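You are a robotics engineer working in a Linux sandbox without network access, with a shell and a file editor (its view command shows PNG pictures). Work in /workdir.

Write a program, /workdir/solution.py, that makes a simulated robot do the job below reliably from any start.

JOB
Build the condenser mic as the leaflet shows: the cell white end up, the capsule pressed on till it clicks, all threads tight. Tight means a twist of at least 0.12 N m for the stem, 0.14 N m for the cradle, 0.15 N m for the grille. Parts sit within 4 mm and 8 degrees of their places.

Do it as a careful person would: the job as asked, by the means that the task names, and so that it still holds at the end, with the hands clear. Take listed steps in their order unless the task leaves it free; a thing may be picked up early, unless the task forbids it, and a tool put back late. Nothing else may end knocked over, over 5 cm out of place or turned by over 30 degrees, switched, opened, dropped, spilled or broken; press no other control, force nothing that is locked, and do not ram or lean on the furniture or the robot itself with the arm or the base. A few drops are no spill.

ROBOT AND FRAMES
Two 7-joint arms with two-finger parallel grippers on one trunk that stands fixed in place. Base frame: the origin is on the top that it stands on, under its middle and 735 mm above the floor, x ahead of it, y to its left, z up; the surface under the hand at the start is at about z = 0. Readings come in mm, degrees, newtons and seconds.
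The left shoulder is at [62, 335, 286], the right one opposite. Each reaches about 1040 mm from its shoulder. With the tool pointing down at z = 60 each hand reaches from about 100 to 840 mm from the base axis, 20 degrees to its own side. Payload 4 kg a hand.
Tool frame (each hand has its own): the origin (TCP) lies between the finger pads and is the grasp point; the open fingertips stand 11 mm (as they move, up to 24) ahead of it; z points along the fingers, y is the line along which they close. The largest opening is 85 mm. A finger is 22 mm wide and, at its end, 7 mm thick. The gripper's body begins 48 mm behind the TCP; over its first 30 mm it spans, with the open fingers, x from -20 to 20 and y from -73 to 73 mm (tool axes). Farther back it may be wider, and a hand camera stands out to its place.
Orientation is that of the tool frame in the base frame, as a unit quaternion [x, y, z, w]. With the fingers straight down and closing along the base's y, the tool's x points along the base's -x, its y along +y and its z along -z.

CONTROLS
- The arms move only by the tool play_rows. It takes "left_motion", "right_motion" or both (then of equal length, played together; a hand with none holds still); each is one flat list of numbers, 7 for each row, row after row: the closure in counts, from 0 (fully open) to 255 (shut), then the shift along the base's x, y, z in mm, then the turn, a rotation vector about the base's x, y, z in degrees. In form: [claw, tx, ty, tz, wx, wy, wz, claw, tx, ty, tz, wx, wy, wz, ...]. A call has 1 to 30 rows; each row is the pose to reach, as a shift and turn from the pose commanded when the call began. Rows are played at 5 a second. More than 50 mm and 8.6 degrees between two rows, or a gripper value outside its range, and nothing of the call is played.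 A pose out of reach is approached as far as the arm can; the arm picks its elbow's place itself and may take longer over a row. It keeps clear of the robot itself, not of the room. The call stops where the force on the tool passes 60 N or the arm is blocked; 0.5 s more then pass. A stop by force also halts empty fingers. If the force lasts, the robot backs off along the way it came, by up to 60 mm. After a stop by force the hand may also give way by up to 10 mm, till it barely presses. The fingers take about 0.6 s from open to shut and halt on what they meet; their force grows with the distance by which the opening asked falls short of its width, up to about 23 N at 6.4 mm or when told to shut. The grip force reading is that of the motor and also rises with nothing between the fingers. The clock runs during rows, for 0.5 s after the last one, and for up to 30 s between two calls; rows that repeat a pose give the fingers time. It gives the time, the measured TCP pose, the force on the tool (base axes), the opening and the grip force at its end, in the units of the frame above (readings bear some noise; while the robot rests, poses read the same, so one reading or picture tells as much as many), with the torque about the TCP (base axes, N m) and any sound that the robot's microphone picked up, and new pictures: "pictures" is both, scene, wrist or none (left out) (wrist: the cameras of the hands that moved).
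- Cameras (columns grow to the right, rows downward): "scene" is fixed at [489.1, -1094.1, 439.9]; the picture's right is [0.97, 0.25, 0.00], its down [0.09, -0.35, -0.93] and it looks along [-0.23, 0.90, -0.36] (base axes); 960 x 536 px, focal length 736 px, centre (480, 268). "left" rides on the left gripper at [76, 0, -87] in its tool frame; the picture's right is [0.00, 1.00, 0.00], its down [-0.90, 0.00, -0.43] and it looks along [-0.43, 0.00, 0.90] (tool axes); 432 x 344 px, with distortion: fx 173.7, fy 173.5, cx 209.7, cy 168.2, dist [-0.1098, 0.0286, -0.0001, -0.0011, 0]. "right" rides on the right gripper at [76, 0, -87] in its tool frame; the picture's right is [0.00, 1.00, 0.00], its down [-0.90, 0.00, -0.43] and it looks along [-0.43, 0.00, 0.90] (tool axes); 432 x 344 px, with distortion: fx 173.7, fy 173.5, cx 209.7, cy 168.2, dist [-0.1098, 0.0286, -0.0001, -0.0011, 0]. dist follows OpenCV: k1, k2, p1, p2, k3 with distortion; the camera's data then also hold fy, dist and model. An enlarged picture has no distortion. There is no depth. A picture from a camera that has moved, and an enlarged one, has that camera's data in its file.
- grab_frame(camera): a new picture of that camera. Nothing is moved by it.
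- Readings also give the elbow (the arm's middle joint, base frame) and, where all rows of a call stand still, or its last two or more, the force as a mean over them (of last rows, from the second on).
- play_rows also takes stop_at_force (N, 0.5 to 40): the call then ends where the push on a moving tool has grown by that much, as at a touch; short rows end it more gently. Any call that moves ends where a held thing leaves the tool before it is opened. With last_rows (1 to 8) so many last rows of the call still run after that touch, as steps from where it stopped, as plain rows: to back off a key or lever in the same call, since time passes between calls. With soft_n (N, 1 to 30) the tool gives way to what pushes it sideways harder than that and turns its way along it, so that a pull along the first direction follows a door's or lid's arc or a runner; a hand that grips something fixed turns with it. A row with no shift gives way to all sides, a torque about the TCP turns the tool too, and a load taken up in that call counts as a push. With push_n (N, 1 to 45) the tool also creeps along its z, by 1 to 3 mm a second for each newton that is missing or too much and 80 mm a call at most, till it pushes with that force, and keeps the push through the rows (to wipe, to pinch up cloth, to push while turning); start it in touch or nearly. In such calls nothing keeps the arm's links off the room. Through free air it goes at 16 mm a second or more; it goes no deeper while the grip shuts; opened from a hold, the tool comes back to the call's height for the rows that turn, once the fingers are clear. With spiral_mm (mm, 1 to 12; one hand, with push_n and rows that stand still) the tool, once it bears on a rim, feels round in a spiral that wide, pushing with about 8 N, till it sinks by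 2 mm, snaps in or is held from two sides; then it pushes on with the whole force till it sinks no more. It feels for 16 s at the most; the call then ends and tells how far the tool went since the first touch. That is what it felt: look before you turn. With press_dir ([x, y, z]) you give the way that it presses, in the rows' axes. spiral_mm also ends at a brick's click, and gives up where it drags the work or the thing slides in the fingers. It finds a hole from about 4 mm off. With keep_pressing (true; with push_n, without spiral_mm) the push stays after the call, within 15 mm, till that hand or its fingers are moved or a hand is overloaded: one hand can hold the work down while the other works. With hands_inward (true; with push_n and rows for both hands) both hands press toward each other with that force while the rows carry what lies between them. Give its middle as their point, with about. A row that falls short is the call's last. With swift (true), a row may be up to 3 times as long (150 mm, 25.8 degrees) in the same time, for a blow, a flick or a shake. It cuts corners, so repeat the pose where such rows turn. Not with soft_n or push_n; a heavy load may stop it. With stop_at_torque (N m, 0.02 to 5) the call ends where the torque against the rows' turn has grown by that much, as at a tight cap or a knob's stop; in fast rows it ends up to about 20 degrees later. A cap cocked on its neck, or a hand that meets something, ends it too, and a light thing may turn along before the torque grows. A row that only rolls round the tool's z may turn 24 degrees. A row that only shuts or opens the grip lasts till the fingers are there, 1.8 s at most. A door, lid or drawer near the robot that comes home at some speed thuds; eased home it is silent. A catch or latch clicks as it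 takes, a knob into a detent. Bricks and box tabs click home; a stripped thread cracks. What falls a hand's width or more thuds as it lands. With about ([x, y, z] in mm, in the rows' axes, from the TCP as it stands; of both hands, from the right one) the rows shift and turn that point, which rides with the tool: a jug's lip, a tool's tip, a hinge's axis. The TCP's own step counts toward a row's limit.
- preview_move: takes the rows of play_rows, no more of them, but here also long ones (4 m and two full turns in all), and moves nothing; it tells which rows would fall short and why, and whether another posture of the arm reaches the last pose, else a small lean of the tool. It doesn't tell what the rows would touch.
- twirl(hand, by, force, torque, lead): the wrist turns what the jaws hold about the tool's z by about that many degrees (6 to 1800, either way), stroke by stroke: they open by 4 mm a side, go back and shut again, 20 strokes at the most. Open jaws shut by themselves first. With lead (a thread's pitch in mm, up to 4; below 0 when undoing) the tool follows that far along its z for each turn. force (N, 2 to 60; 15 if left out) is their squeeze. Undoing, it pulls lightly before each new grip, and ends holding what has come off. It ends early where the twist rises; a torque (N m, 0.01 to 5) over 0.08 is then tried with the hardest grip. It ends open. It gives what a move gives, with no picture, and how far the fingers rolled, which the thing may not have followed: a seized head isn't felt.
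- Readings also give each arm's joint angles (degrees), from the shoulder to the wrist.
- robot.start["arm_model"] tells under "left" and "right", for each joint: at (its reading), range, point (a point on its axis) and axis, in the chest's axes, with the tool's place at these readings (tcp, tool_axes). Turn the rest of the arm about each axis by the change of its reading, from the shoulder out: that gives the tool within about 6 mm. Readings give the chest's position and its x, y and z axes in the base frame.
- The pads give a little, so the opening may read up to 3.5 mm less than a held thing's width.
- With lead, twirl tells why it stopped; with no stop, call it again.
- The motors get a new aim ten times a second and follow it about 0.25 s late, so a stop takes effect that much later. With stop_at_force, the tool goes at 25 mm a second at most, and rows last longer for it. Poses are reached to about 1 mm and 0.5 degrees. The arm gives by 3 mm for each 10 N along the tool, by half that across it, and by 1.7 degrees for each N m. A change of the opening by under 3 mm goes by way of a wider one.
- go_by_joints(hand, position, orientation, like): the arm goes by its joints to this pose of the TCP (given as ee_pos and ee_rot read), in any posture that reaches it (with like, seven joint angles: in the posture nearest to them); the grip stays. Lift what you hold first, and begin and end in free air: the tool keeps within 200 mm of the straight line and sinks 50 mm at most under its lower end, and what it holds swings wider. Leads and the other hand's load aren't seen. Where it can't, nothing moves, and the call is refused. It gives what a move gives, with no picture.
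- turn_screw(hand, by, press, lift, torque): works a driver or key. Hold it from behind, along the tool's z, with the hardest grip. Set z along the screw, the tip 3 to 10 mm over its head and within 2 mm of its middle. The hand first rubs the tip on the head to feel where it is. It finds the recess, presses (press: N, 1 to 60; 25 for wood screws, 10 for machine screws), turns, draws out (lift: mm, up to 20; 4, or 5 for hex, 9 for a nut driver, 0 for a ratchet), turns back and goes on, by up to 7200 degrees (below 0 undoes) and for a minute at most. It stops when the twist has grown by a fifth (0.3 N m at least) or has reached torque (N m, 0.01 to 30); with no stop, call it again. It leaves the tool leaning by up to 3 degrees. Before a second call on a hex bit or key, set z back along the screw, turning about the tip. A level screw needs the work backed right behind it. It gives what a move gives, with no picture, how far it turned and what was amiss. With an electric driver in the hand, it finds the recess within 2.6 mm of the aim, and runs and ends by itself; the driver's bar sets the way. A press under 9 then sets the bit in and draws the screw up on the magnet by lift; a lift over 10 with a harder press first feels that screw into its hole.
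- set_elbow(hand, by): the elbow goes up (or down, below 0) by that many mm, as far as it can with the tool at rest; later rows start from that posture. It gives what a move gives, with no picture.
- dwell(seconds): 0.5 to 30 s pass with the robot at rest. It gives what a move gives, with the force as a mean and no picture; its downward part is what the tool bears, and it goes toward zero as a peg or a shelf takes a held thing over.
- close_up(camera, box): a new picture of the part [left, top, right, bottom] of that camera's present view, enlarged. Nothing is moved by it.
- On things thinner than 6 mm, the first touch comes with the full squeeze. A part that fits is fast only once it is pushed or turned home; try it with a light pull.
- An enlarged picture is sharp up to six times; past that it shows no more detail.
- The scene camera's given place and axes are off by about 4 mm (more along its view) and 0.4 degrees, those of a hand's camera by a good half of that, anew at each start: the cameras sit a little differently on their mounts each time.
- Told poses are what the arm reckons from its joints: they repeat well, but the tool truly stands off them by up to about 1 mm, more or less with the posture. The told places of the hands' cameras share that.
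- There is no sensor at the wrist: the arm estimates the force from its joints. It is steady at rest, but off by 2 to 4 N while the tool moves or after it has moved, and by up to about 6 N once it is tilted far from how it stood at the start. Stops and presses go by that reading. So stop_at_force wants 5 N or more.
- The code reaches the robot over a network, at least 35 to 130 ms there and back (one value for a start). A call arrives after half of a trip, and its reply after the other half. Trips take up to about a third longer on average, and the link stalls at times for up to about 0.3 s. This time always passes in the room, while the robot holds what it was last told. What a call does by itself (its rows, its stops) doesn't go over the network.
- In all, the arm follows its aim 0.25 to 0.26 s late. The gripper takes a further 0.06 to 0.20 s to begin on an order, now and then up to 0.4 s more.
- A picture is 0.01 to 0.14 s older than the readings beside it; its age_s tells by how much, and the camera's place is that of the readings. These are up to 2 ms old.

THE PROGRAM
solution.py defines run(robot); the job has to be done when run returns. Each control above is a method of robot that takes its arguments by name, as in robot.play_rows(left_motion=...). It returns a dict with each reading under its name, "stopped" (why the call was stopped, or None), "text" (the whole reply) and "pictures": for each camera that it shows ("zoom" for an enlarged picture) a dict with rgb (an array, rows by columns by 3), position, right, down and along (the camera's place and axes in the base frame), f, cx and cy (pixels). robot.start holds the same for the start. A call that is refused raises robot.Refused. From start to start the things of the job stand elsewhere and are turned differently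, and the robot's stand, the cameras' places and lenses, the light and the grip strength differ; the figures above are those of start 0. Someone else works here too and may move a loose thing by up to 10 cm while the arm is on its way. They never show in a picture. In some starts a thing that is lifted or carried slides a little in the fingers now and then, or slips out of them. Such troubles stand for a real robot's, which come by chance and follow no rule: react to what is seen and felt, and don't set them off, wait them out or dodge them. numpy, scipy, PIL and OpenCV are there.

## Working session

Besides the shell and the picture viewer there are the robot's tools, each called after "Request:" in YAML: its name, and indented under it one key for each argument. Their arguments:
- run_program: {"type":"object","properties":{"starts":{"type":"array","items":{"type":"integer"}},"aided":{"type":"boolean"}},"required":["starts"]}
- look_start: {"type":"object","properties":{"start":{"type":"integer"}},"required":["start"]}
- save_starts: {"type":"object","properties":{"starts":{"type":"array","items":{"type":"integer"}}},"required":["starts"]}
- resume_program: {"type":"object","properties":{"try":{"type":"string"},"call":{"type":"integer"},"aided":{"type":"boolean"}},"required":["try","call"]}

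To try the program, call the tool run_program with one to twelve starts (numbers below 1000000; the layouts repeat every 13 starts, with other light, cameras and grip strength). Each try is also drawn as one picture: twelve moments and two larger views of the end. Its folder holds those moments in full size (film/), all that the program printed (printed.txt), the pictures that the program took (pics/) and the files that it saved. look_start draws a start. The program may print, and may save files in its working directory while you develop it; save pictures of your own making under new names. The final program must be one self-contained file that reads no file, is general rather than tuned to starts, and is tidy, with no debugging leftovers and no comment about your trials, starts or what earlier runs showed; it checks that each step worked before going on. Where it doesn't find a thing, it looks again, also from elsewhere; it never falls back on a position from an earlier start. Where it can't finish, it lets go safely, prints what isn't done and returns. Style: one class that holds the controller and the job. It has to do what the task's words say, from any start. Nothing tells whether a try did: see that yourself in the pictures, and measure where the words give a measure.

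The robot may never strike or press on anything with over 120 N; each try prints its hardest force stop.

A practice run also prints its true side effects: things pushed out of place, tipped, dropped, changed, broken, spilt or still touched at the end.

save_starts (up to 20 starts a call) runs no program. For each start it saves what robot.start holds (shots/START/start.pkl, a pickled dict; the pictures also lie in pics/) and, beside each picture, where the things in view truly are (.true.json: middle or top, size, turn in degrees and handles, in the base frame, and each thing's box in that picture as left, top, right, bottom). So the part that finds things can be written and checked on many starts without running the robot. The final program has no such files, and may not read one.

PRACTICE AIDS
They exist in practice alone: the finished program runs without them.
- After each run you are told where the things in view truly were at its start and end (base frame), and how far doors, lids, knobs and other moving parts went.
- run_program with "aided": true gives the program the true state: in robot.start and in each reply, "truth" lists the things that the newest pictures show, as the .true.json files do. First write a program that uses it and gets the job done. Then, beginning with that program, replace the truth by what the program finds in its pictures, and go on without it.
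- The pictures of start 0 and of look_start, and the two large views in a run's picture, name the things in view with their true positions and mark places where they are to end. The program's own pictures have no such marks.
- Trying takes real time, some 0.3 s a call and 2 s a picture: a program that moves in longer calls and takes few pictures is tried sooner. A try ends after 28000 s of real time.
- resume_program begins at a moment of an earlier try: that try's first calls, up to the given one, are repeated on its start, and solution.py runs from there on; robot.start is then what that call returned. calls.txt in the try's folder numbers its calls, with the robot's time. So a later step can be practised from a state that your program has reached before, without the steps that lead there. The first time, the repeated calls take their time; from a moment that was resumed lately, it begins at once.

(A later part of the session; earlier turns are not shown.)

Request:
run_program:
  starts: [0,1,2,3,4,6,7,8,9,10,12]
  aided: true

```text
start 0: the program ran to its end; ended at 1039 s after 758 calls; force stops 0; side effects: none; picture: runs/026_start0/film.png
truly, at the start (base frame, mm): microphone body middle [171.0, -301.0, 41.0], turned -145.0 degrees; microphone cell middle [140.0, -200.0, 25.0], turned -123.0 degrees; trim ring middle [477.0, -435.0, 19.0], turned -135.0 degrees; pop filter middle [523.0, -354.0, 104.0], turned -45.0 degrees; stem middle [165.0, -37.0, 34.0], turned 38.0 degrees; cradle middle [223.0, -66.0, 27.0], turned -161.0 degrees; capsule middle [607.0, -434.0, 10.0], turned 37.0 degrees; grille middle [610.0, -322.0, 22.0], turned -50.0 degrees; microphone leaflet middle [467.0, -55.0, 133.0], turned -45.0 degrees;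 microphone foot middle [336.0, -230.0, 29.0], turned -45.0 degrees; microphone board middle [336.0, -230.0, 18.0], turned -45.0 degrees
truly, at the end (base frame, mm): microphone body middle [335.0, -231.0, 119.0], turned -115.0 degrees; trim ring middle [335.0, -230.0, 150.0], turned -104.0 degrees; pop filter middle [302.0, -262.0, 119.0], turned -46.0 degrees; stem middle [335.0, -230.0, 52.0], turned 81.0 degrees; cradle middle [335.0, -230.0, 85.0], turned -55.0 degrees; capsule middle [335.0, -231.0, 169.0], turned 82.0 degrees; grille middle [335.0, -231.0, 177.0], turned 116.0 degrees
Setback: the stem is not between the fingers.
Setback: the cradle is not between the fingers.
Setback: the ring is not between the fingers.
The microphone is built.
put on 8 t 1038.8

start 1: the program ran to its end; ended at 1031 s after 746 calls; force stops 0; side effects: none; picture: runs/026_start1/film.png
truly, at the start (base frame, mm): microphone body middle [242.0, -366.0, 41.0], turned 107.0 degrees; microphone cell middle [407.0, -322.0, 34.0], turned -31.0 degrees; trim ring middle [477.0, -435.0, 19.0], turned -135.0 degrees; pop filter middle [523.0, -354.0, 104.0], turned -45.0 degrees; stem middle [198.0, -198.0, 34.0], turned 145.0 degrees; cradle middle [146.0, -56.0, 27.0], turned -63.0 degrees; capsule middle [166.0, -253.0, 10.0], turned -159.0 degrees; grille middle [284.0, -432.0, 25.0], turned 61.0 degrees; microphone leaflet middle [513.0, -35.0, 133.0], turned -32.0 degrees; microphone foot middle [336.0, -230.0, 29.0], turned -45.0 degrees; microphone board middle [336.0, -230.0, 18.0], turned -45.0 degrees; orange band t-shirt middle [754.0, -408.0, 36.0], its own corners (two of the hem, then the upper outer ends) [[811.0, -352.0, 2.0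], [767.0, -410.0, 2.0], [656.0, -376.0, 1.0], [852.0, -428.0, 1.0]], the middle of its top edge [687.0, -457.0, 5.0], 19% lying open
truly, at the end (base frame, mm): microphone body middle [336.0, -230.0, 119.0], turned 139.0 degrees; microphone cell middle [336.0, -230.0, 143.0], turned 21.0 degrees; trim ring middle [336.0, -231.0, 150.0], turned -103.0 degrees; pop filter middle [301.0, -264.0, 119.0], turned -46.0 degrees; stem middle [336.0, -230.0, 52.0], turned -31.0 degrees; cradle middle [336.0, -230.0, 85.0], turned 71.0 degrees; grille middle [336.0, -230.0, 177.0], turned 126.0 degrees
Setback: the stem is not between the fingers.
Setback: the capsule is not between the fingers.
Setback: the grille is not between the fingers.
Setback: go_by_joints was refused: it found no way there; nothing moved.
Setback: go_by_joints was refused: it found no way there; nothing moved.
Setback: go_by_joints was refused: it found no way there; nothing moved.
The microphone is built.
put on 8 t 1031.0

start 2: the program ran to its end; ended at 1104 s after 800 calls; force stops 0; side effects: none; picture: runs/026_start2/film.png
truly, at the start (base frame, mm): microphone body middle [173.0, -273.0, 41.0], turned -150.0 degrees; microphone cell middle [469.0, -358.0, 34.0], turned 150.0 degrees; trim ring middle [477.0, -435.0, 19.0], turned -135.0 degrees; pop filter middle [523.0, -353.0, 104.0], turned -45.0 degrees; stem middle [528.0, -297.0, 34.0], turned 63.0 degrees; cradle middle [149.0, -78.0, 27.0], turned -107.0 degrees; capsule middle [407.0, -319.0, 19.0], turned -43.0 degrees; grille middle [343.0, -406.0, 25.0], turned -135.0 degrees; microphone leaflet middle [510.0, -78.0, 133.0], turned -45.0 degrees; microphone foot middle [336.0, -230.0,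 29.0], turned -45.0 degrees; microphone board middle [336.0, -230.0, 18.0], turned -45.0 degrees; teal band t-shirt middle [165.0, 196.0, 36.0], its own corners (two of the hem, then the upper outer ends) [[108.0, 140.0, 2.0], [152.0, 198.0, 2.0], [263.0, 164.0, 1.0], [67.0, 216.0, 1.0]], the middle of its top edge [232.0, 245.0, 5.0], 19% lying open
truly, at the end (base frame, mm): microphone body middle [336.0, -229.0, 119.0], turned -113.0 degrees; microphone cell middle [336.0, -229.0, 143.0], turned 54.0 degrees; trim ring middle [337.0, -229.0, 150.0], turned -77.0 degrees; pop filter middle [299.0, -265.0, 119.0], turned -45.0 degrees; stem middle [336.0, -229.0, 52.0], turned 136.0 degrees; cradle middle [336.0, -229.0, 85.0], turned 86.0 degrees; capsule middle [336.0, -229.0, 169.0], turned -24.0 degrees; grille middle [336.0, -229.0, 177.0], turned -61.0 degrees
Setback: the cradle is not between the fingers.
Setback: the capsule is not between the fingers.
Setback: the grille is not between the fingers.
Setback: the grille was not where it had been.
The microphone is built.
put on 8 t 1104.0

start 3: the program ran to its end; ended at 1097 s after 791 calls; force stops 0; side effects: none; picture: runs/026_start3/film.png
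truly, at the start (base frame, mm): microphone body middle [216.0, -9.0, 50.0], turned -123.0 degrees; microphone cell middle [423.0, -288.0, 34.0], turned 15.0 degrees; trim ring middle [477.0, -435.0, 19.0], turned -135.0 degrees; pop filter middle [523.0, -353.0, 104.0], turned -45.0 degrees; stem middle [456.0, -177.0, 18.0], turned -137.0 degrees; cradle middle [139.0, -41.0, 27.0], turned -100.0 degrees; capsule middle [559.0, -479.0, 10.0], turned 44.0 degrees; grille middle [176.0, -226.0, 29.0], turned 178.0 degrees; microphone leaflet middle [521.0, -86.0, 133.0], turned -45.0 degrees; microphone foot middle [336.0, -230.0, 29.0], turned -45.0 degrees; microphone board middle [336.0, -230.0, 18.0], turned -45.0 degrees
truly, at the end (base frame, mm): microphone body middle [338.0, -229.0, 119.0], turned 162.0 degrees; microphone cell middle [337.0, -229.0, 143.0], turned 124.0 degrees; trim ring middle [338.0, -229.0, 150.0], turned -97.0 degrees; pop filter middle [302.0, -263.0, 119.0], turned -46.0 degrees; stem middle [337.0, -229.0, 52.0], turned 101.0 degrees; cradle middle [337.0, -229.0, 85.0], turned 22.0 degrees; capsule middle [338.0, -229.0, 169.0], turned 89.0 degrees; grille middle [338.0, -229.0, 177.0], turned -124.0 degrees
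Setback: the stem is not between the fingers.
Setback: the cell is not between the fingers.
Setback: the ring is not between the fingers.
The microphone is built.
put on 8 t 1097.3

start 4: the program ran to its end; ended at 783 s after 556 calls; force stops 0; side effects: none; picture: runs/026_start4/film.png
truly, at the start (base frame, mm): microphone body middle [138.0, -47.0, 50.0], turned 2.0 degrees; microphone cell middle [161.0, -342.0, 25.0], turned 101.0 degrees; trim ring middle [442.0, -470.0, 19.0], turned -135.0 degrees; pop filter middle [488.0, -389.0, 104.0], turned -45.0 degrees; stem middle [149.0, -284.0, 25.0], turned 100.0 degrees; cradle middle [165.0, -168.0, 27.0], turned -129.0 degrees; capsule middle [569.0, -342.0, 10.0], turned 75.0 degrees; grille middle [185.0, -409.0, 25.0], turned -154.0 degrees; microphone leaflet middle [469.0, -78.0, 133.0], turned -45.0 degrees; microphone foot middle [301.0, -265.0, 29.0], turned -45.0 degrees; microphone board middle [301.0, -265.0, 18.0], turned -45.0 degrees; orange band t-shirt middle [719.0, -443.0, 36.0], its own corners (two of the hem, then the upper outer ends) [[776.0, -387.0, 2.0], [732.0, -446.0, 2.0], [620.0, -411.0, 1.0], [817.0, -463.0, 1.0]], the middle of its top edge [652.0, -492.0, 5.0], 19% lying open
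truly, at the end (base frame, mm): microphone body middle [299.0, -264.0, 119.0], turned 67.0 degrees; microphone cell middle [264.0, -301.0, 73.0], turned 119.0 degrees; trim ring middle [442.0, -470.0, 19.0], turned -135.0 degrees; pop filter middle [488.0, -389.0, 104.0], turned -45.0 degrees; stem middle [300.0, -264.0, 52.0], turned 118.0 degrees; cradle middle [300.0, -264.0, 85.0], turned 91.0 degrees; capsule middle [569.0, -342.0, 10.0], turned 75.0 degrees; grille middle [185.0, -409.0, 25.0], turned -154.0 degrees
Setback: the stem is not between the fingers.
Setback: no hand can take the stem where it is.
Setback: the stem is not between the fingers.
Setback: the cell is not between the fingers.
Setback: the cell was not where it had been.
Setback: no hand can take the cell where it is.
Setback: no hand can take the cell where it is.
Setback: the cell is nowhere to be seen.
Setback: the cell was not where it had been.
Setback: the cell was not where it had been.
Not done: cell, capsule, ring, grille, filter.
put on 3 t 783.1

start 6: the program ran to its end; ended at 986 s after 753 calls; force stops 0; side effects: mic grille on the floor; picture: runs/026_start6/film.png
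truly, at the start (base frame, mm): microphone body middle [89.0, -195.0, 41.0], turned 155.0 degrees; microphone cell middle [351.0, -443.0, 34.0], turned 95.0 degrees; trim ring middle [230.0, -445.0, 19.0], turned -180.0 degrees; pop filter middle [320.0, -420.0, 104.0], turned -90.0 degrees; stem middle [80.0, -98.0, 25.0], turned -144.0 degrees; cradle middle [219.0, -44.0, 27.0], turned -46.0 degrees; capsule middle [173.0, -344.0, 14.0], turned 36.0 degrees; grille middle [158.0, -276.0, 25.0], turned -122.0 degrees; microphone leaflet middle [515.0, -157.0, 133.0], turned -92.0 degrees; microphone foot middle [275.0, -200.0, 29.0], turned -90.0 degrees; microphone board middle [275.0, -200.0, 18.0], turned -90.0 degrees; orange band t-shirt middle [445.0, -622.0, 36.0], its own corners (two of the hem, then the upper outer ends) [[524.0, -622.0, 2.0], [452.0, -633.0, 2.0], [398.0, -529.0, 1.0], [500.0, -705.0, 1.0]], the middle of its top edge [363.0, -609.0, 5.0], 19% lying open; teal band t-shirt middle [455.0, 222.0, 36.0], its own corners (two of the hem, then the upper outer ends) [[376.0, 222.0, 2.0], [448.0, 233.0, 2.0], [502.0, 129.0, 1.0], [400.0, 305.0, 1.0]], the middle of its top edge [537.0, 209.0, 5.0], 19% lying open
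truly, at the end (base frame, mm): microphone body middle [275.0, -201.0, 119.0], turned 171.0 degrees; microphone cell middle [274.0, -201.0, 143.0], turned -177.0 degrees; trim ring middle [275.0, -201.0, 150.0], turned -105.0 degrees; pop filter middle [319.0, -420.0, 104.0], turned -90.0 degrees; stem middle [275.0, -200.0, 52.0], turned 5.0 degrees; cradle middle [275.0, -200.0, 85.0], turned 16.0 degrees; capsule middle [275.0, -201.0, 169.0], turned 23.0 degrees; grille middle [-635.0, -864.0, -713.0], turned 170.0 degrees
Setback: the cradle is not between the fingers.
Setback: no hand can take the cell where it is.
Setback: the cell is not between the fingers.
Setback: the grille is not between the fingers.
Setback: the grille is nowhere to be seen.
Setback: the grille is nowhere to be seen.
Setback: the grille is nowhere to be seen.
Setback: the grille is nowhere to be seen.
Setback: the grille is nowhere to be seen.
Setback: the grille is nowhere to be seen.
Not done: grille, filter.
put on 6 t 985.8

start 7: the program ran to its end; ended at 587 s after 443 calls; force stops 0; side effects: none; picture: runs/026_start7/film.png
truly, at the start (base frame, mm): microphone body middle [268.0, 221.0, 50.0], turned -105.0 degrees; microphone cell middle [227.0, -78.0, 34.0], turned 117.0 degrees; trim ring middle [180.0, -195.0, 19.0], turned 180.0 degrees; pop filter middle [270.0, -170.0, 104.0], turned -90.0 degrees; stem middle [191.0, 230.0, 34.0], turned 136.0 degrees; cradle middle [90.0, 208.0, 18.0], turned 49.0 degrees; capsule middle [143.0, -55.0, 19.0], turned -13.0 degrees; grille middle [83.0, -45.0, 25.0], turned -7.0 degrees; microphone leaflet middle [475.0, 45.0, 133.0], turned -86.0 degrees; teal band t-shirt middle [405.0, 472.0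, 36.0], its own corners (two of the hem, then the upper outer ends) [[326.0, 472.0, 2.0], [398.0, 483.0, 2.0], [452.0, 379.0, 1.0], [350.0, 555.0, 1.0]], the middle of its top edge [487.0, 459.0, 5.0], 19% lying open; microphone foot middle [225.0, 50.0, 29.0], turned -90.0 degrees; microphone board middle [225.0, 50.0, 18.0], turned -90.0 degrees; orange band t-shirt middle [395.0, -372.0, 36.0], its own corners (two of the hem, then the upper outer ends) [[474.0, -373.0, 2.0], [402.0, -383.0, 2.0], [348.0, -280.0, 1.0], [450.0, -455.0, 1.0]], the middle of its top edge [313.0, -359.0, 5.0], 19% lying open
truly, at the end (base frame, mm): microphone body middle [225.0, 48.0, 119.0], turned -90.0 degrees; microphone cell middle [225.0, 48.0, 143.0], turned 102.0 degrees; trim ring middle [180.0, -195.0, 19.0], turned 180.0 degrees; pop filter middle [270.0, -170.0, 104.0], turned -90.0 degrees; stem middle [225.0, 49.0, 52.0], turned 105.0 degrees; cradle middle [225.0, 49.0, 85.0], turned -116.0 degrees; capsule middle [150.0, 28.0, 19.0], turned -36.0 degrees; grille middle [83.0, -45.0, 25.0], turned -7.0 degrees
Setback: the capsule is not between the fingers.
Setback: no hand can take the capsule where it is.
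Setback: no hand can take the capsule where it is.
Setback: no hand can take the capsule where it is.
Setback: no hand can take the capsule where it is.
Setback: no hand can take the capsule where it is.
Setback: no hand can take the capsule where it is.
Not done: capsule, ring, grille, filter.
put on 4 t 587.2

start 8: the program ran to its end; ended at 1355 s after 921 calls; force stops 0; side effects: none; picture: runs/026_start8/film.png
truly, at the start (base frame, mm): microphone body middle [228.0, -21.0, 50.0], turned 106.0 degrees; microphone cell middle [202.0, -266.0, 7.0], turned 135.0 degrees; trim ring middle [477.0, -435.0, 19.0], turned -135.0 degrees; pop filter middle [523.0, -354.0, 104.0], turned -45.0 degrees; stem middle [194.0, -349.0, 25.0], turned 39.0 degrees; cradle middle [149.0, -251.0, 18.0], turned 130.0 degrees; capsule middle [511.0, -401.0, 19.0], turned 128.0 degrees; grille middle [293.0, -416.0, 25.0], turned -163.0 degrees; microphone leaflet middle [530.0, -113.0, 133.0], turned -41.0 degrees; microphone foot middle [336.0, -230.0, 29.0], turned -45.0 degrees; microphone board middle [336.0, -230.0, 18.0], turned -45.0 degrees; orange band t-shirt middle [754.0, -408.0, 36.0], its own corners (two of the hem, then the upper outer ends) [[811.0, -352.0, 2.0], [767.0, -410.0, 2.0], [656.0, -376.0, 1.0], [852.0, -428.0, 1.0]], the middle of its top edge [687.0, -457.0, 5.0], 19% lying open
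truly, at the end (base frame, mm): microphone body middle [338.0, -228.0, 119.0], turned -151.0 degrees; trim ring middle [338.0, -227.0, 150.0], turned -107.0 degrees; pop filter middle [302.0, -262.0, 119.0], turned -47.0 degrees; stem middle [337.0, -228.0, 52.0], turned 171.0 degrees; cradle middle [337.0, -228.0, 85.0], turned 158.0 degrees; capsule middle [338.0, -228.0, 169.0], turned -23.0 degrees; grille middle [338.0, -228.0, 177.0], turned 92.0 degrees
Setback: the stem is not between the fingers.
Setback: the body is not between the fingers.
Setback: the cell is not between the fingers.
Setback: the fingers met something on their way to the cell.
Setback: the cell is not between the fingers.
Setback: the cell is not between the fingers.
Setback: the cell was not where it had been.
Setback: the cell is not between the fingers.
The microphone is built.
put on 8 t 1354.5

start 9: the program ran to its end; ended at 996 s after 708 calls; force stops 0; side effects: none; picture: runs/026_start9/film.png
truly, at the start (base frame, mm): microphone body middle [315.0, -105.0, 50.0], turned 55.0 degrees; microphone cell middle [465.0, -572.0, 25.0], turned 124.0 degrees; trim ring middle [477.0, -435.0, 19.0], turned -135.0 degrees; pop filter middle [523.0, -353.0, 104.0], turned -45.0 degrees; stem middle [441.0, -314.0, 34.0], turned 24.0 degrees; cradle middle [143.0, -61.0, 27.0], turned 29.0 degrees; capsule middle [240.0, -128.0, 19.0], turned 162.0 degrees; grille middle [236.0, -317.0, 25.0], turned -139.0 degrees; microphone leaflet middle [520.0, -97.0, 133.0], turned -46.0 degrees; microphone foot middle [336.0, -230.0, 29.0], turned -45.0 degrees; microphone board middle [336.0, -230.0, 18.0], turned -45.0 degrees
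truly, at the end (base frame, mm): microphone body middle [336.0, -230.0, 119.0], turned 26.0 degrees; trim ring middle [336.0, -230.0, 150.0], turned -94.0 degrees; pop filter middle [302.0, -264.0, 119.0], turned -46.0 degrees; stem middle [337.0, -230.0, 52.0], turned 133.0 degrees; cradle middle [337.0, -230.0, 85.0], turned 76.0 degrees; grille middle [336.0, -230.0, 177.0], turned 8.0 degrees
Setback: the stem is not between the fingers.
Setback: the cradle is not between the fingers.
Setback: the grille is not between the fingers.
Setback: the grille was not where it had been.
The microphone is built.
put on 8 t 995.9

start 10: the program ran to its end; ended at 893 s after 679 calls; force stops 0; side effects: none; picture: runs/026_start10/film.png
truly, at the start (base frame, mm): microphone body middle [153.0, -87.0, 50.0], turned 173.0 degrees; microphone cell middle [441.0, -351.0, 34.0], turned 13.0 degrees; trim ring middle [477.0, -435.0, 19.0], turned -135.0 degrees; pop filter middle [523.0, -353.0, 104.0], turned -45.0 degrees; stem middle [445.0, -271.0, 34.0], turned 51.0 degrees; cradle middle [255.0, -377.0, 18.0], turned -17.0 degrees; capsule middle [190.0, -264.0, 10.0], turned -62.0 degrees; grille middle [385.0, -392.0, 34.0], turned -176.0 degrees; microphone leaflet middle [504.0, -53.0, 133.0], turned -37.0 degrees; microphone foot middle [336.0, -230.0, 29.0], turned -45.0 degrees; microphone board middle [336.0, -230.0, 18.0], turned -45.0 degrees; orange band t-shirt middle [754.0, -407.0, 36.0], its own corners (two of the hem, then the upper outer ends) [[811.0, -352.0, 2.0], [767.0, -410.0, 2.0], [656.0, -376.0, 1.0], [852.0, -428.0, 1.0]], the middle of its top edge [687.0, -457.0, 5.0], 19% lying open
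truly, at the end (base frame, mm): microphone body middle [337.0, -228.0, 119.0], turned 128.0 degrees; microphone cell middle [337.0, -228.0, 143.0], turned 61.0 degrees; trim ring middle [337.0, -228.0, 150.0], turned -105.0 degrees; pop filter middle [302.0, -263.0, 119.0], turned -45.0 degrees; stem middle [337.0, -228.0, 52.0], turned 96.0 degrees; cradle middle [337.0, -228.0, 85.0], turned 96.0 degrees; capsule middle [337.0, -228.0, 169.0], turned -43.0 degrees; grille middle [337.0, -228.0, 177.0], turned 18.0 degrees
Setback: the cradle was not where it had been.
Setback: the cradle is not between the fingers.
Setback: the cell is not between the fingers.
Setback: the capsule is not between the fingers.
The microphone is built.
put on 8 t 893.1

start 12: the program ran to its end; ended at 1259 s after 902 calls; force stops 0; side effects: none; picture: runs/026_start12/film.png
truly, at the start (base frame, mm): microphone body middle [188.0, -317.0, 41.0], turned 146.0 degrees; microphone cell middle [288.0, -306.0, 34.0], turned 97.0 degrees; trim ring middle [477.0, -435.0, 19.0], turned -135.0 degrees; pop filter middle [523.0, -353.0, 104.0], turned -45.0 degrees; stem middle [556.0, -281.0, 10.0], turned -45.0 degrees; cradle middle [168.0, -48.0, 27.0], turned 14.0 degrees; capsule middle [621.0, -338.0, 10.0], turned 159.0 degrees; grille middle [421.0, -306.0, 34.0], turned 178.0 degrees; microphone leaflet middle [501.0, -32.0, 133.0], turned -52.0 degrees; microphone foot middle [336.0, -230.0, 29.0], turned -45.0 degrees; microphone board middle [336.0, -230.0, 18.0], turned -45.0 degrees
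truly, at the end (base frame, mm): microphone body middle [336.0, -229.0, 119.0], turned 160.0 degrees; trim ring middle [335.0, -230.0, 150.0], turned -83.0 degrees; pop filter middle [300.0, -263.0, 119.0], turned -45.0 degrees; stem middle [335.0, -229.0, 52.0], turned -62.0 degrees; cradle middle [335.0, -229.0, 85.0], turned 134.0 degrees; capsule middle [336.0, -229.0, 169.0], turned -33.0 degrees; grille middle [336.0, -229.0, 177.0], turned 36.0 degrees
Setback: the stem is not between the fingers.
Setback: the stem is not between the fingers.
Setback: the cradle is not between the fingers.
Setback: the capsule was not where it had been.
Setback: the capsule is not between the fingers.
Setback: the capsule is nowhere to be seen.
The microphone is built.
put on 8 t 1259.0
```

```bash
cd /workdir; cat solution.py; ls runs | grep 026; cp dev/solution_025.py solution.py; for n in 4 7; do echo == $n; grep -v "note \(filter\|ring\|cradle\|body\|grille\)" runs/026_start$n/log.txt | sed -n '/DROP \(cell\|capsule\)/,$p' | cut -c1-200 | head -70; done
```

```text
import sys
sys.path.insert(0, '/workdir/dev')
from drop import run
026_start0
026_start1
026_start10
026_start12
026_start2
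026_start3
026_start4
026_start6
026_start7
026_start8
026_start9
== 4
[399 t=583 rt=1113] DROP cell 0.7 [ -2. -52. 192.]
[403 t=587 rt=1117]   closed left cell 0.0 31.0 dF [0.3 1.3 0.1]
[403 t=587 rt=1117] SETBACK mount the cell is not between the fingers
[434 t=613 rt=1164]   note cell True 0.33 [-15. -54.  49.] tilt 0 [-10.98   8.42 -24.41]
[434 t=613 rt=1166]   note capsule True 0.49 [244. 135.  10.] tilt 180 [ 1.    1.14 -0.07]
[434 t=613 rt=1166] SURVEYED missing []
[434 t=613 rt=1170] PLAN cell left cost 76 tilt 10 slant 10 
[441 t=643 rt=1195]   fit_at_rest cell sup 0.24 d [ 1.5   1.58 -0.19] rot 0.0 tilt 0.0 truth err [ -9.48  10.01 -24.6 ] tilt 0
[441 t=643 rt=1195]   note cell False 0.24 [-15. -52.  48.] tilt 0 [ -9.48  10.01 -24.6 ]
[447 t=643 rt=1204]   note cell True 0.48 [ -1. -54.  49.] tilt 180 [ -1.09  -1.5  -24.49]
[447 t=643 rt=1204] SETBACK mount the cell was not where it had been
[449 t=648 rt=1215] SETBACK mount no hand can take the cell where it is
[479 t=680 rt=1268]   note cell True 0.35 [ -6. -56.  48.] tilt 180 [ -6.13   1.16 -24.59]
[479 t=680 rt=1269]   note capsule True 0.53 [244. 135.   9.] tilt 180 [ 0.58  0.83 -0.85]
[479 t=680 rt=1269] SURVEYED missing []
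[479 t=680 rt=1274] SETBACK mount no hand can take the cell where it is
[503 t=709 rt=1318]   note None
[503 t=709 rt=1319]   note capsule True 0.68 [245. 136.  10.] tilt 180 [2.49 0.95 0.09]
[503 t=709 rt=1323]   note cell False 0.11 [ 31. -37.  30.] tilt 92 [ 33.98 -11.74 -42.95]
[503 t=709 rt=1323] SURVEYED missing [('cell', array([ -1., -53.,  73.]), 0, 503)]
[503 t=709 rt=1323] SETBACK mount the cell is nowhere to be seen
[527 t=738 rt=1373]   note cell True 0.33 [-14. -54.  49.] tilt 0 [-10.76   8.32 -24.37]
[527 t=738 rt=1374]   note capsule True 0.53 [245. 136.  10.] tilt 180 [ 1.87  0.86 -0.05]
[527 t=738 rt=1374] SURVEYED missing []
[527 t=738 rt=1377] PLAN cell left cost 76 tilt 10 slant 10 
[534 t=766 rt=1399]   fit_at_rest cell sup 0.25 d [ 1.25  1.32 -0.23] rot 0.0 tilt 0.0 truth err [ -9.51   9.64 -24.6 ] tilt 0
[534 t=766 rt=1399]   note cell False 0.25 [-14. -52.  48.] tilt 0 [ -9.51   9.64 -24.6 ]
[540 t=766 rt=1403]   note cell True 0.36 [  1. -59.  48.] tilt 0 [ -3.35  -5.74 -24.58]
[540 t=766 rt=1403] SETBACK mount the cell was not where it had been
[542 t=769 rt=1406] PLAN cell left cost 55 tilt 10 slant 10 
[545 t=772 rt=1409]   fit_at_rest cell sup 0.30 d [-0.84  2.31 -0.02] rot 0.0 tilt 0.0 truth err [ -4.19  -3.43 -24.6 ] tilt 0
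[545 t=772 rt=1409]   note cell False 0.30 [ -1. -58.  48.] tilt 0 [ -4.19  -3.43 -24.6 ]
[551 t=772 rt=1414]   note cell True 0.32 [ -3. -58.  48.] tilt 0 [ -5.41  -1.85 -24.57]
[551 t=772 rt=1414] SETBACK mount the cell was not where it had been
[556 t=783 rt=1423] END ['stem', 'cradle', 'body']
[556 t=783 rt=1423] rss 315.196 cpu 213.857752364
== 7
[288 t=405 rt=815] DROP capsule 0.7 [ 25. -77. 148.]
[289 t=407 rt=816]   ! play_rows None ['heard: thud'] {'right': [1.4, 2.5, -0.6]}
[292 t=410 rt=820]   closed right capsule 0.0 32.6 dF [ 0.  -0.1  0.1]
[292 t=410 rt=820] SETBACK mount the capsule is not between the fingers
[319 t=425 rt=855]   note capsule True 0.55 [ 23. -75.  19.] tilt 0 [ 0.55 -0.55  0.47]
[319 t=425 rt=855] SURVEYED missing []
[319 t=425 rt=862] SETBACK mount no hand can take the capsule where it is
[343 t=454 rt=904]   note capsule True 0.42 [ 23. -76.  22.] tilt 10 [-0.07 -0.81  2.91]
[343 t=454 rt=904] SURVEYED missing []
[343 t=454 rt=910] SETBACK mount no hand can take the capsule where it is
[367 t=480 rt=954]   note capsule True 0.49 [ 24. -76.  20.] tilt 0 [ 0.2  -1.12  0.77]
[367 t=480 rt=954] SURVEYED missing []
[367 t=480 rt=960] SETBACK mount no hand can take the capsule where it is
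[391 t=509 rt=1000]   note capsule True 0.56 [ 23. -76.  20.] tilt 11 [-0.76 -0.25  0.93]
[391 t=509 rt=1000] SURVEYED missing []
[391 t=509 rt=1008] SETBACK mount no hand can take the capsule where it is
[415 t=536 rt=1047]   note capsule True 0.42 [ 23. -76.  22.] tilt 11 [-0.24 -0.81  2.59]
[415 t=536 rt=1047] SURVEYED missing []
[415 t=536 rt=1054] SETBACK mount no hand can take the capsule where it is
[439 t=564 rt=1099]   note capsule True 0.49 [ 24. -75.  19.] tilt 0 [ 0.51 -1.41  0.28]
[439 t=564 rt=1099] SURVEYED missing []
[439 t=564 rt=1109] SETBACK mount no hand can take the capsule where it is
[443 t=587 rt=1126] END ['stem', 'cradle', 'body', 'cell']
[443 t=587 rt=1126] rss 307.164 cpu 141.490402316
```

```bash
cd /workdir/runs; grep -c "] DROP" 026*/log.txt | tr '\n' ' '; echo; f(){ grep -v "note \(filter\|ring\|cradle\|body\|grille\|capsule\)\|SURVEYED missing \[\]" 026_start$1/log.txt | sed -n "/$2/,/$3/p" | cut -c1-175 | head -$4; }; echo == 8; f 8 "DROP cell" "inserted cell" 60; echo == 1; grep -n "refused" 026_start1/log.txt | cut -c1-120 | head -20; tail -3 026_start1/log.txt; tail -22 026_start1/calls.txt | tr '\n' ';'
```

```text
026_start0/log.txt:3 026_start1/log.txt:3 026_start10/log.txt:3 026_start12/log.txt:3 026_start2/log.txt:3 026_start3/log.txt:3 026_start4/log.txt:2 026_start6/log.txt:3 026_start7/log.txt:1 026_start8/log.txt:3 026_start9/log.txt:3 
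== 8
[429 t=649 rt=1169] DROP cell 0.7 [-130.  -79.  180.]
[430 t=650 rt=1170]   ! play_rows None ['heard: thud'] {'left': [1.2, -1.7, 0.1]}
[433 t=653 rt=1173]   closed left cell 0.0 20.9 dF [0.1 0.1 0.3]
[433 t=653 rt=1173] SETBACK mount the cell is not between the fingers
[463 t=686 rt=1225]   note cell True 0.67 [ -74. -175.    5.] tilt 89 [ 0.43  1.16 -2.09]
[463 t=686 rt=1246] PLAN cell left cost 311 tilt 11 slant 98 (array([-142.,  -13.,   16.]), array([-0.,  1.,  0.]))
[470 t=718 rt=1272]   fit_at_rest cell sup 0.56 d [-0.13  0.55  2.37] rot 0.3 tilt 89.5 truth err [0.45 1.69 0.28] tilt 90
[470 t=718 rt=1272]   fit_at_rest cell sup 0.44 d [0.31 1.89 2.35] rot 0.4 tilt 90.5 truth err [0.59 3.07 0.26] tilt 90
[470 t=718 rt=1272]   fit_at_rest cell sup 0.46 d [-0.64 -4.81  2.42] rot 0.5 tilt 90.5 truth err [0.55 3.31 0.26] tilt 90
[470 t=718 rt=1272]   fit_at_rest cell sup 0.33 d [0.55 3.38 2.29] rot 0.2 tilt 90.5 truth err [-0.05 -2.39  0.27] tilt 90
[475 t=722 rt=1277]   fit_at_rest cell sup 0.53 d [-0.44 -0.   -0.  ] rot 0.1 tilt 89.5 truth err [-0.04  1.69  0.28] tilt 90
[475 t=722 rt=1277]   fit_at_rest cell sup 0.41 d [-0.35  1.66 -0.02] rot 0.3 tilt 90.5 truth err [0.21 3.34 0.26] tilt 90
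[475 t=722 rt=1277]   fit_at_rest cell sup 0.30 d [-0.72 -1.73  0.05] rot 0.0 tilt 90.5 truth err [0.62 6.9  0.26] tilt 90
[475 t=722 rt=1277]   fit_at_rest cell sup 0.31 d [-0.38  1.62 -0.08] rot 0.3 tilt 90.5 truth err [-0.73 -3.65  0.26] tilt 90
[480 t=727 rt=1282]   ! play_rows None ["left hand out of reach, approached as far as the arm can: row 4 (row 4: the arm would meet the robot's body; short by 3.0 mm and 0.0 d
[481 t=728 rt=1283] SETBACK mount the fingers met something on their way to the cell
[483 t=730 rt=1298] PLAN cell left cost 211 tilt 15 slant 90 (array([-238.,  -63.,   16.]), array([1., 0., 0.]))
[486 t=751 rt=1318]   fit_at_rest cell sup 0.55 d [ 0.28 -1.29  0.01] rot 0.2 tilt 89.5 truth err [0.13 0.42 0.28] tilt 90
[486 t=751 rt=1318]   fit_at_rest cell sup 0.46 d [ 0.24 -0.06 -0.01] rot 0.2 tilt 90.5 truth err [0.29 1.62 0.26] tilt 90
[486 t=751 rt=1318]   fit_at_rest cell sup 0.46 d [-0.68 -6.97  0.05] rot 0.2 tilt 90.5 truth err [0.3  1.65 0.26] tilt 90
[486 t=751 rt=1318]   fit_at_rest cell sup 0.35 d [ 0.81  4.36 -0.07] rot 0.2 tilt 90.5 truth err [-0.06 -0.9   0.27] tilt 90
[488 t=753 rt=1320]   fit_at_rest cell sup 0.61 d [-0.22  0.01  0.  ] rot 0.0 tilt 89.5 truth err [-0.08  0.43  0.28] tilt 90
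[488 t=753 rt=1320]   fit_at_rest cell sup 0.56 d [-0.03  1.1  -0.02] rot 0.1 tilt 90.5 truth err [0.06 1.52 0.26] tilt 90
[488 t=753 rt=1320]   fit_at_rest cell sup 0.55 d [-0.97 -5.75  0.05] rot 0.1 tilt 90.5 truth err [0.08 1.61 0.26] tilt 90
[488 t=753 rt=1320]   fit_at_rest cell sup 0.44 d [ 0.29  3.68 -0.08] rot 0.0 tilt 90.5 truth err [-0.54 -2.84  0.27] tilt 90
[495 t=760 rt=1328]   closed left cell 14.0 25.9 dF [-0.3 -0.1  0.6]
[498 t=765 rt=1336]   ! go_by_joints stopped (left hand): the held thing left the tool; the commanded pose is now the measured one [] {}
[498 t=765 rt=1336] SETBACK mount the cell is not between the fingers
[528 t=792 rt=1390]   note cell True 0.60 [-107. -159.    7.] tilt 87 [ 0.65  0.28 -0.41]
[528 t=792 rt=1400] PLAN cell left cost 198 tilt 19 slant 75 (array([-220.,  -45.,    9.]), array([0., 0., 1.]))
[535 t=821 rt=1425]   fit_at_rest cell sup 0.67 d [ 0.42 -1.19  1.58] rot 0.4 tilt 87.4 truth err [ 1.22 -0.86  1.17] tilt 90
[535 t=821 rt=1425]   fit_at_rest cell sup 0.65 d [0.16 0.68 1.52] rot 0.4 tilt 92.6 truth err [0.66 0.91 1.1 ] tilt 90
[535 t=821 rt=1425]   fit_at_rest cell sup 0.47 d [ 0.98 -1.87  1.83] rot 0.3 tilt 92.6 truth err [-0.54  5.06  1.11] tilt 90
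[535 t=821 rt=1425]   fit_at_rest cell sup 0.46 d [ 0.51 -0.48  1.21] rot 0.4 tilt 92.6 truth err [ 3.05 -6.93  1.11] tilt 90
[540 t=824 rt=1429]   fit_at_rest cell sup 0.63 d [0.04 0.   0.  ] rot 0.0 tilt 87.4 truth err [ 1.26 -0.86  1.17] tilt 90
[540 t=824 rt=1429]   fit_at_rest cell sup 0.61 d [-0.54  1.8  -0.06] rot 0.0 tilt 92.6 truth err [0.69 0.94 1.11] tilt 90
[540 t=824 rt=1429]   fit_at_rest cell sup 0.61 d [ 1.54 -4.86  0.25] rot 0.0 tilt 92.6 truth err [0.69 0.95 1.11] tilt 90
[540 t=824 rt=1429]   fit_at_rest cell sup 0.42 d [ 0.27 -1.32 -0.38] rot 0.2 tilt 92.6 truth err [ 3.65 -8.83  1.11] tilt 90
[547 t=831 rt=1436]   closed left cell 0.0 16.4 dF [-0.4 -0.4  6.5]
[547 t=831 rt=1436] SETBACK mount the cell is not between the fingers
[549 t=834 rt=1452] PLAN cell left cost 192 tilt 15 slant 90 (array([-238.,  -63.,   16.]), array([1., 0., 0.]))
[552 t=850 rt=1467]   fit_at_rest cell sup 0.20 d [-0.94 -1.82 -0.  ] rot 2.6 tilt 87.4 truth err [15.4   3.68  1.17] tilt 90
[552 t=850 rt=1467]   fit_at_rest cell sup 0.23 d [ 0.57  0.48 -0.07] rot 2.5 tilt 92.6 truth err [14.78  5.27  1.11] tilt 90
[552 t=850 rt=1467]   fit_at_rest cell sup 0.20 d [0.2  1.1  0.25] rot 2.6 tilt 92.6 truth err [12.3  12.55  1.11] tilt 90
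[552 t=850 rt=1467]   fit_at_rest cell sup 0.17 d [-0.63  1.6  -0.38] rot 1.2 tilt 92.6 truth err [16.21 -0.1   1.11] tilt 90
[552 t=850 rt=1467]   note cell False 0.20 [-104. -160.    8.] tilt 87 [15.4   3.68  1.17]
[558 t=850 rt=1472]   note cell True 0.64 [-113. -173.    6.] tilt 88 [ 0.64  0.81 -0.79]
[558 t=850 rt=1472] SETBACK mount the cell was not where it had been
[560 t=855 rt=1490] PLAN cell left cost 245 tilt 18 slant 98 (array([-238.,  -63.,   16.]), array([1., 0., 0.]))
[563 t=868 rt=1501]   fit_at_rest cell sup 0.60 d [ 0.64 -0.48  1.82] rot 0.1 tilt 87.8 truth err [1.24 0.31 1.03] tilt 90
[563 t=868 rt=1501]   fit_at_rest cell sup 0.57 d [0.08 0.83 1.77] rot 0.1 tilt 92.2 truth err [0.78 1.65 0.98] tilt 90
[563 t=868 rt=1501]   fit_at_rest cell sup 0.57 d [ 2.29 -5.78  2.04] rot 0.1 tilt 92.2 truth err [0.77 1.68 0.98] tilt 90
[563 t=868 rt=1501]   fit_at_rest cell sup 0.40 d [-0.43  2.09  1.49] rot 0.2 tilt 92.2 truth err [ 2.5  -3.72  0.98] tilt 90
[568 t=872 rt=1506]   fit_at_rest cell sup 0.61 d [ 0.06  0.09 -0.  ] rot 0.2 tilt 87.8 truth err [1.23 0.38 1.03] tilt 90
[568 t=872 rt=1506]   fit_at_rest cell sup 0.55 d [-0.5   1.35 -0.06] rot 0.1 tilt 92.2 truth err [0.78 1.68 0.98] tilt 90
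[568 t=872 rt=1506]   fit_at_rest cell sup 0.56 d [ 1.69 -5.24  0.22] rot 0.1 tilt 92.2 truth err [0.77 1.73 0.97] tilt 90
[568 t=872 rt=1506]   fit_at_rest cell sup 0.40 d [-0.24  0.16 -0.33] rot 0.2 tilt 92.2 truth err [ 3.28 -6.14  0.98] tilt 90
[575 t=879 rt=1513]   closed left cell 0.0 20.9 dF [ 1.  -0.2  6.1]
[575 t=879 rt=1513] SETBACK mount the cell is not between the fingers
[577 t=882 rt=1525] PLAN cell left cost 225 tilt 25 slant 98 (array([-238.,  -63.,   16.]), array([1., 0., 0.]))
== 1
143:[545 t=747 rt=1282]   refused go_by_joints was refused: it found no way there; nothing moved
144:[547 t=749 rt=1284]   refused go_by_joints was refused: it found no way there; nothing moved
145:[549 t=751 rt=1286]   refused go_by_joints was refused: it found no way there; nothing moved
146:[549 t=751 rt=1286] SETBACK mount go_by_joints was refused: it found no way there; nothing moved
148:[553 t=757 rt=1296]   refused go_by_joints was refused: it found no way there; nothing moved
149:[555 t=758 rt=1297]   refused go_by_joints was refused: it found no way there; nothing moved
150:[557 t=759 rt=1298]   refused go_by_joints was refused: it found no way there; nothing moved
151:[557 t=759 rt=1298] SETBACK mount go_by_joints was refused: it found no way there; nothing moved
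153:[561 t=764 rt=1307]   refused go_by_joints was refused: it found no way there; nothing moved
154:[562 t=764 rt=1307]   refused go_by_joints was refused: it found no way there; nothing moved
155:[563 t=764 rt=1307]   refused go_by_joints was refused: it found no way there; nothing moved
156:[563 t=764 rt=1307] SETBACK mount go_by_joints was refused: it found no way there; nothing moved
[744 t=1026 rt=1851] inspect filter True   TRUE {'filter': ([301.0, -264.0, 119.0], 0, -46.0), 'foot': ([336.0, -230.0, 29.0], 0, -46.0)}
[746 t=1031 rt=1856] END ['stem', 'cradle', 'body', 'cell', 'capsule', 'ring', 'grille', 'filter']
[746 t=1031 rt=1856] rss 309.696 cpu 148.602750066
716 1003.1 s go_by_joints;717 1003.1 s close_up;718 1003.2 s close_up;719 1003.5 s close_up;720 1003.6 s close_up;721 1005.8 s play_rows;722 1006.5 s play_rows;723 1007.3 s play_rows;724 1008.0 s play_rows;725 1008.8 s play_rows;726 1009.6 s play_rows;727 1010.3 s play_rows;728 1011.1 s play_rows;729 1015.7 s play_rows;730 1016.9 s play_rows;731 1018.0 s play_rows;732 1019.0 s play_rows;733 1020.3 s play_rows;734 1025.6 s go_by_joints;735 1025.7 s close_up;736 1028.4 s go_by_joints;737 1031.0 s go_by_joints;
```

```bash
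cd /workdir/runs; f(){ grep -v "note \(filter\|ring\|cradle\|body\|grille\)\|SURVEYED missing \[\]" 026_start$1/log.txt | sed -n "/$2/,/$3/p" | cut -c1-175 | head -$4; }; echo == 4; f 4 "DROP stem" "inserted stem" 40 | grep -v "note c"; echo == 6; grep -B3 -A8 "no hand" 026_start6/log.txt | cut -c1-170 | grep -v "note \(filter\|ring\)"; echo == 12; f 12 "DROP capsule" "inserted capsule" 16;  f 12 "DROP stem" "inserted stem" 14 | grep -v "note c"
```

```text
== 4
[54 t=82 rt=320] DROP stem 0.5 [-46.  -5. 109.]
[58 t=87 rt=326]   closed right stem 0.0 31.7 dF [-0.2  0.   0.4]
[58 t=87 rt=326] SETBACK mount the stem is not between the fingers
[84 t=106 rt=407]   note stem True 0.46 [-87. -64.  20.] tilt 94 [1.01 0.37 0.98]
[84 t=106 rt=411] SETBACK mount no hand can take the stem where it is
[109 t=148 rt=490]   note stem True 0.48 [-87. -64.  20.] tilt 91 [1.38 0.5  1.11]
[109 t=148 rt=494] PLAN stem right cost 126 tilt 39 slant 52 (array([120.,  30.,   9.]), array([0., 0., 1.]))
[112 t=184 rt=521]   fit_at_rest stem sup 0.39 d [-0.37 -1.55 -0.44] rot 0.5 tilt 91.4 truth err [ 1.11 -0.85  0.67] tilt 90
[112 t=184 rt=521]   fit_at_rest stem sup 0.24 d [ 3.42 -3.27 -0.23] rot 0.4 tilt 88.6 truth err [ 4.89 -2.6   0.87] tilt 90
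[112 t=184 rt=521]   fit_at_rest stem sup 0.18 d [ 0.23 -1.59 -0.4 ] rot 0.0 tilt 88.6 truth err [-4.68  1.95  0.87] tilt 90
[112 t=184 rt=521]   fit_at_rest stem sup 0.23 d [-1.04 -0.43 -0.07] rot 0.9 tilt 88.6 truth err [ 6.49 -3.31  0.88] tilt 90
[117 t=187 rt=526]   fit_at_rest stem sup 0.37 d [ 0.12 -0.1   0.  ] rot 0.1 tilt 91.4 truth err [ 1.24 -0.92  0.67] tilt 90
[117 t=187 rt=526]   fit_at_rest stem sup 0.18 d [1.68 0.05 0.21] rot 1.5 tilt 88.6 truth err [ 2.52 -1.39  0.87] tilt 90
[117 t=187 rt=526]   fit_at_rest stem sup 0.16 d [ 1.51 -0.35  0.04] rot 0.1 tilt 88.6 truth err [-3.74  1.73  0.87] tilt 90
[117 t=187 rt=526]   fit_at_rest stem sup 0.20 d [-2.2   0.78  0.37] rot 0.6 tilt 88.6 truth err [ 5.35 -2.82  0.88] tilt 90
[124 t=194 rt=536]   closed right stem 18.7 38.6 dF [ 0.  -0.2  0. ]
[132 t=210 rt=560]   fit_in_hand stem sup 0.46 d [ 2.6   4.68 -2.42] rot 5.7 tilt 5.6 truth err [0.74 0.54 0.38] tilt 3
[137 t=217 rt=568]   ! play_rows stopped in row 11 (right hand): the force on the tool changed by as much as was asked; the commanded pose now lies on the row's line, as far a
[137 t=217 rt=568] lowered ('stem', 0.6, 24) 7.6/16.0 [ 0.9 -0.8  5.5] clicked False False
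[140 t=219 rt=571]   fit_at_rest stem sup 0.52 d [-0.31 -0.87  0.  ] rot 0.0 tilt 0.0 truth err [ 0.52  0.09 -0.5 ] tilt 0
[140 t=219 rt=572] PLAN stem right cost 37 tilt 0 slant 0 
[145 t=231 rt=582]   fit_at_rest stem sup 0.57 d [-0.45  0.39 -0.  ] rot 0.0 tilt 0.0 truth err [ 0.07  0.48 -0.5 ] tilt 0
[147 t=232 rt=583]   fit_at_rest stem sup 0.55 d [ 0.23 -0.36  0.  ] rot 0.0 tilt 0.0 truth err [ 0.3   0.12 -0.5 ] tilt 0
[154 t=240 rt=591]   closed right stem 18.7 38.7 dF [ 0.  -0.1  0.1]
[156 t=242 rt=594] SETBACK mount the stem is not between the fingers
[182 t=258 rt=644]   note stem True 0.51 [122.  32.  35.] tilt 0 [0.82 0.89 0.58]
[182 t=258 rt=644] PLAN stem right cost 38 tilt 0 slant 0 
[185 t=289 rt=664]   fit_at_rest stem sup 0.59 d [-1.   -0.38 -1.08] rot 0.0 tilt 0.0 truth err [-0.18  0.51 -0.5 ] tilt 0
[190 t=293 rt=667]   fit_at_rest stem sup 0.56 d [0.21 0.02 0.  ] rot 0.0 tilt 0.0 truth err [ 0.03  0.53 -0.5 ] tilt 0
[197 t=300 rt=675]   closed right stem 18.7 38.5 dF [0.5 0.5 1.1]
[201 t=304 rt=681]   fit_in_hand stem sup 0.49 d [ 0.28 -0.26  0.3 ] rot 0.3 tilt 0.4 truth err [0.17 0.14 0.3 ] tilt 0
[203 t=304 rt=684]   mount foot sup 0.41 d [-1.8  -0.37  0.04] rot 0.0 tilt 0.0 truth err [-1.1   0.32 -5.26] tilt 0
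[208 t=310 rt=690]   fit_in_hand stem sup 0.47 d [ 0.06 -0.11  0.05] rot 0.0 tilt 0.4 truth err [ 0.64 -0.12  0.55] tilt 1
[210 t=313 rt=694]   ! play_rows stopped in row 7 (right hand): the force on the tool changed by as much as was asked; the commanded pose now lies on the row's line, as far al
== 6
[328 t=480 rt=906] inserted body firm False
[331 t=483 rt=910]   inspect body sup 0.58 d [-0.08 -0.08  0.29] rot 0.0 tilt 0.0 truth err [-0.16  0.65 -0.34] tilt 0
[331 t=483 rt=910] inspect body True   TRUE {'body': ([275.0, -201.0, 119.0], 0, 171.0), 'foot': ([276.0, -200.0, 29.0], 0, -91.0)}
[331 t=483 rt=915] SETBACK mount no hand can take the cell where it is
[361 t=515 rt=963]   note grille True 0.57 [  76. -118.   24.] tilt 0 [-0.31  0.21 -0.56]
[361 t=515 rt=970]   note cell True 0.61 [243.  76.  35.] tilt 0 [ 0.21 -0.    1.49]
[361 t=515 rt=972]   note capsule True 0.49 [ 144. -102.   14.] tilt 24 [ 0.24 -0.13  0.2 ]
[361 t=515 rt=972] SURVEYED missing []
[361 t=515 rt=977] PLAN cell right cost 64 tilt 30 slant 30 (array([-160.,    5.,    9.]), array([0., 0., 1.]))
[364 t=540 rt=993]   fit_at_rest cell sup 0.63 d [-0.72  0.27 -1.14] rot 0.0 tilt 0.0 truth err [-0.51  0.27  0.35] tilt 0
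== 12
[532 t=750 rt=1420] DROP capsule 0.7 [211. 157. 345.]
[533 t=751 rt=1420]   ! play_rows None ['heard: thud'] {'right': [-1.6, -2.3, 1.5]}
[536 t=754 rt=1423]   closed right capsule 0.0 33.6 dF [0.1 0.  0.3]
[536 t=754 rt=1423] SETBACK mount the capsule is not between the fingers
[560 t=768 rt=1452]   note None
[560 t=768 rt=1453]   note None
[560 t=768 rt=1453] SURVEYED missing [('capsule', array([269., 164.,  10.]), 180, 560)]
[560 t=768 rt=1453] SETBACK mount the capsule is nowhere to be seen
[584 t=786 rt=1494]   note capsule True 0.67 [269. 166.  10.] tilt 180 [1.33 1.87 0.03]
[584 t=786 rt=1515] PLAN capsule right cost 320 tilt 0 slant 180 (array([-220.,   30.,   28.]), array([ 0.,  0., -1.]))
[588 t=822 rt=1543]   fit_at_rest capsule sup 0.57 d [-1.64 -1.43 -0.54] rot 0.0 tilt 180.0 truth err [-0.31  0.44 -0.51] tilt 180
[593 t=825 rt=1548]   fit_at_rest capsule sup 0.50 d [-0.18  0.33 -0.  ] rot 0.0 tilt 180.0 truth err [-0.49  0.77 -0.51] tilt 180
[600 t=832 rt=1554]   closed right capsule 26.0 42.0 dF [-0.7 -0.3 -0.1]
[606 t=841 rt=1566]   fit_in_hand capsule sup 0.53 d [-0.16 -0.11 -0.16] rot 0.3 tilt 179.8 truth err [-0.6   0.33  0.33] tilt 180
[608 t=845 rt=1571]   ! play_rows stopped in row 11 (right hand): the force on the tool changed by as much as was asked; the commanded pose now lies on the row's line, as far 
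[608 t=845 rt=1571] lowered ('capsule', 18.6, 150) 8.0/16.0 [-2.4 -1.8  2.6] clicked False False
[53 t=85 rt=348] DROP stem 0.25 [112. 114.  67.]
[57 t=89 rt=353]   closed right stem 0.0 30.9 dF [-0.3 -0.2  0.3]
[57 t=89 rt=353] SETBACK mount the stem is not between the fingers
[83 t=107 rt=425]   note stem True 0.66 [115. 112.  13.] tilt 105 [1.12 2.22 0.31]
[83 t=107 rt=453] PLAN stem left cost 185 tilt 11 slant 98 (array([-157.,   13.,   19.]), array([1., 0., 0.]))
[89 t=148 rt=493]   fit_at_rest stem sup 0.48 d [-2.39 -1.95  0.63] rot 0.5 tilt 104.5 truth err [-1.14  0.1   0.93] tilt 106
[89 t=148 rt=493]   fit_at_rest stem sup 0.17 d [-0.84 -0.99  2.81] rot 1.7 tilt 75.5 truth err [-0.16  1.83  3.11] tilt 106
[89 t=148 rt=493]   fit_at_rest stem sup 0.20 d [2.47 1.05 1.05] rot 2.1 tilt 75.5 truth err [-2.36 -0.07  3.11] tilt 106
[89 t=148 rt=493]   fit_at_rest stem sup 0.15 d [-1.54 -1.79 -0.  ] rot 0.2 tilt 75.5 truth err [ 4.93  4.59 -1.45] tilt 106
[94 t=152 rt=497]   fit_at_rest stem sup 0.46 d [-0.07 -0.02 -0.  ] rot 0.0 tilt 104.5 truth err [-1.2   0.07  0.93] tilt 106
[94 t=152 rt=497]   fit_at_rest stem sup 0.22 d [1.25 0.38 2.18] rot 2.3 tilt 75.5 truth err [-0.45  1.27  3.11] tilt 106
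[94 t=152 rt=497]   fit_at_rest stem sup 0.23 d [-2.67  0.35  0.43] rot 1.7 tilt 75.5 truth err [-8.82 -4.16  3.12] tilt 106
```

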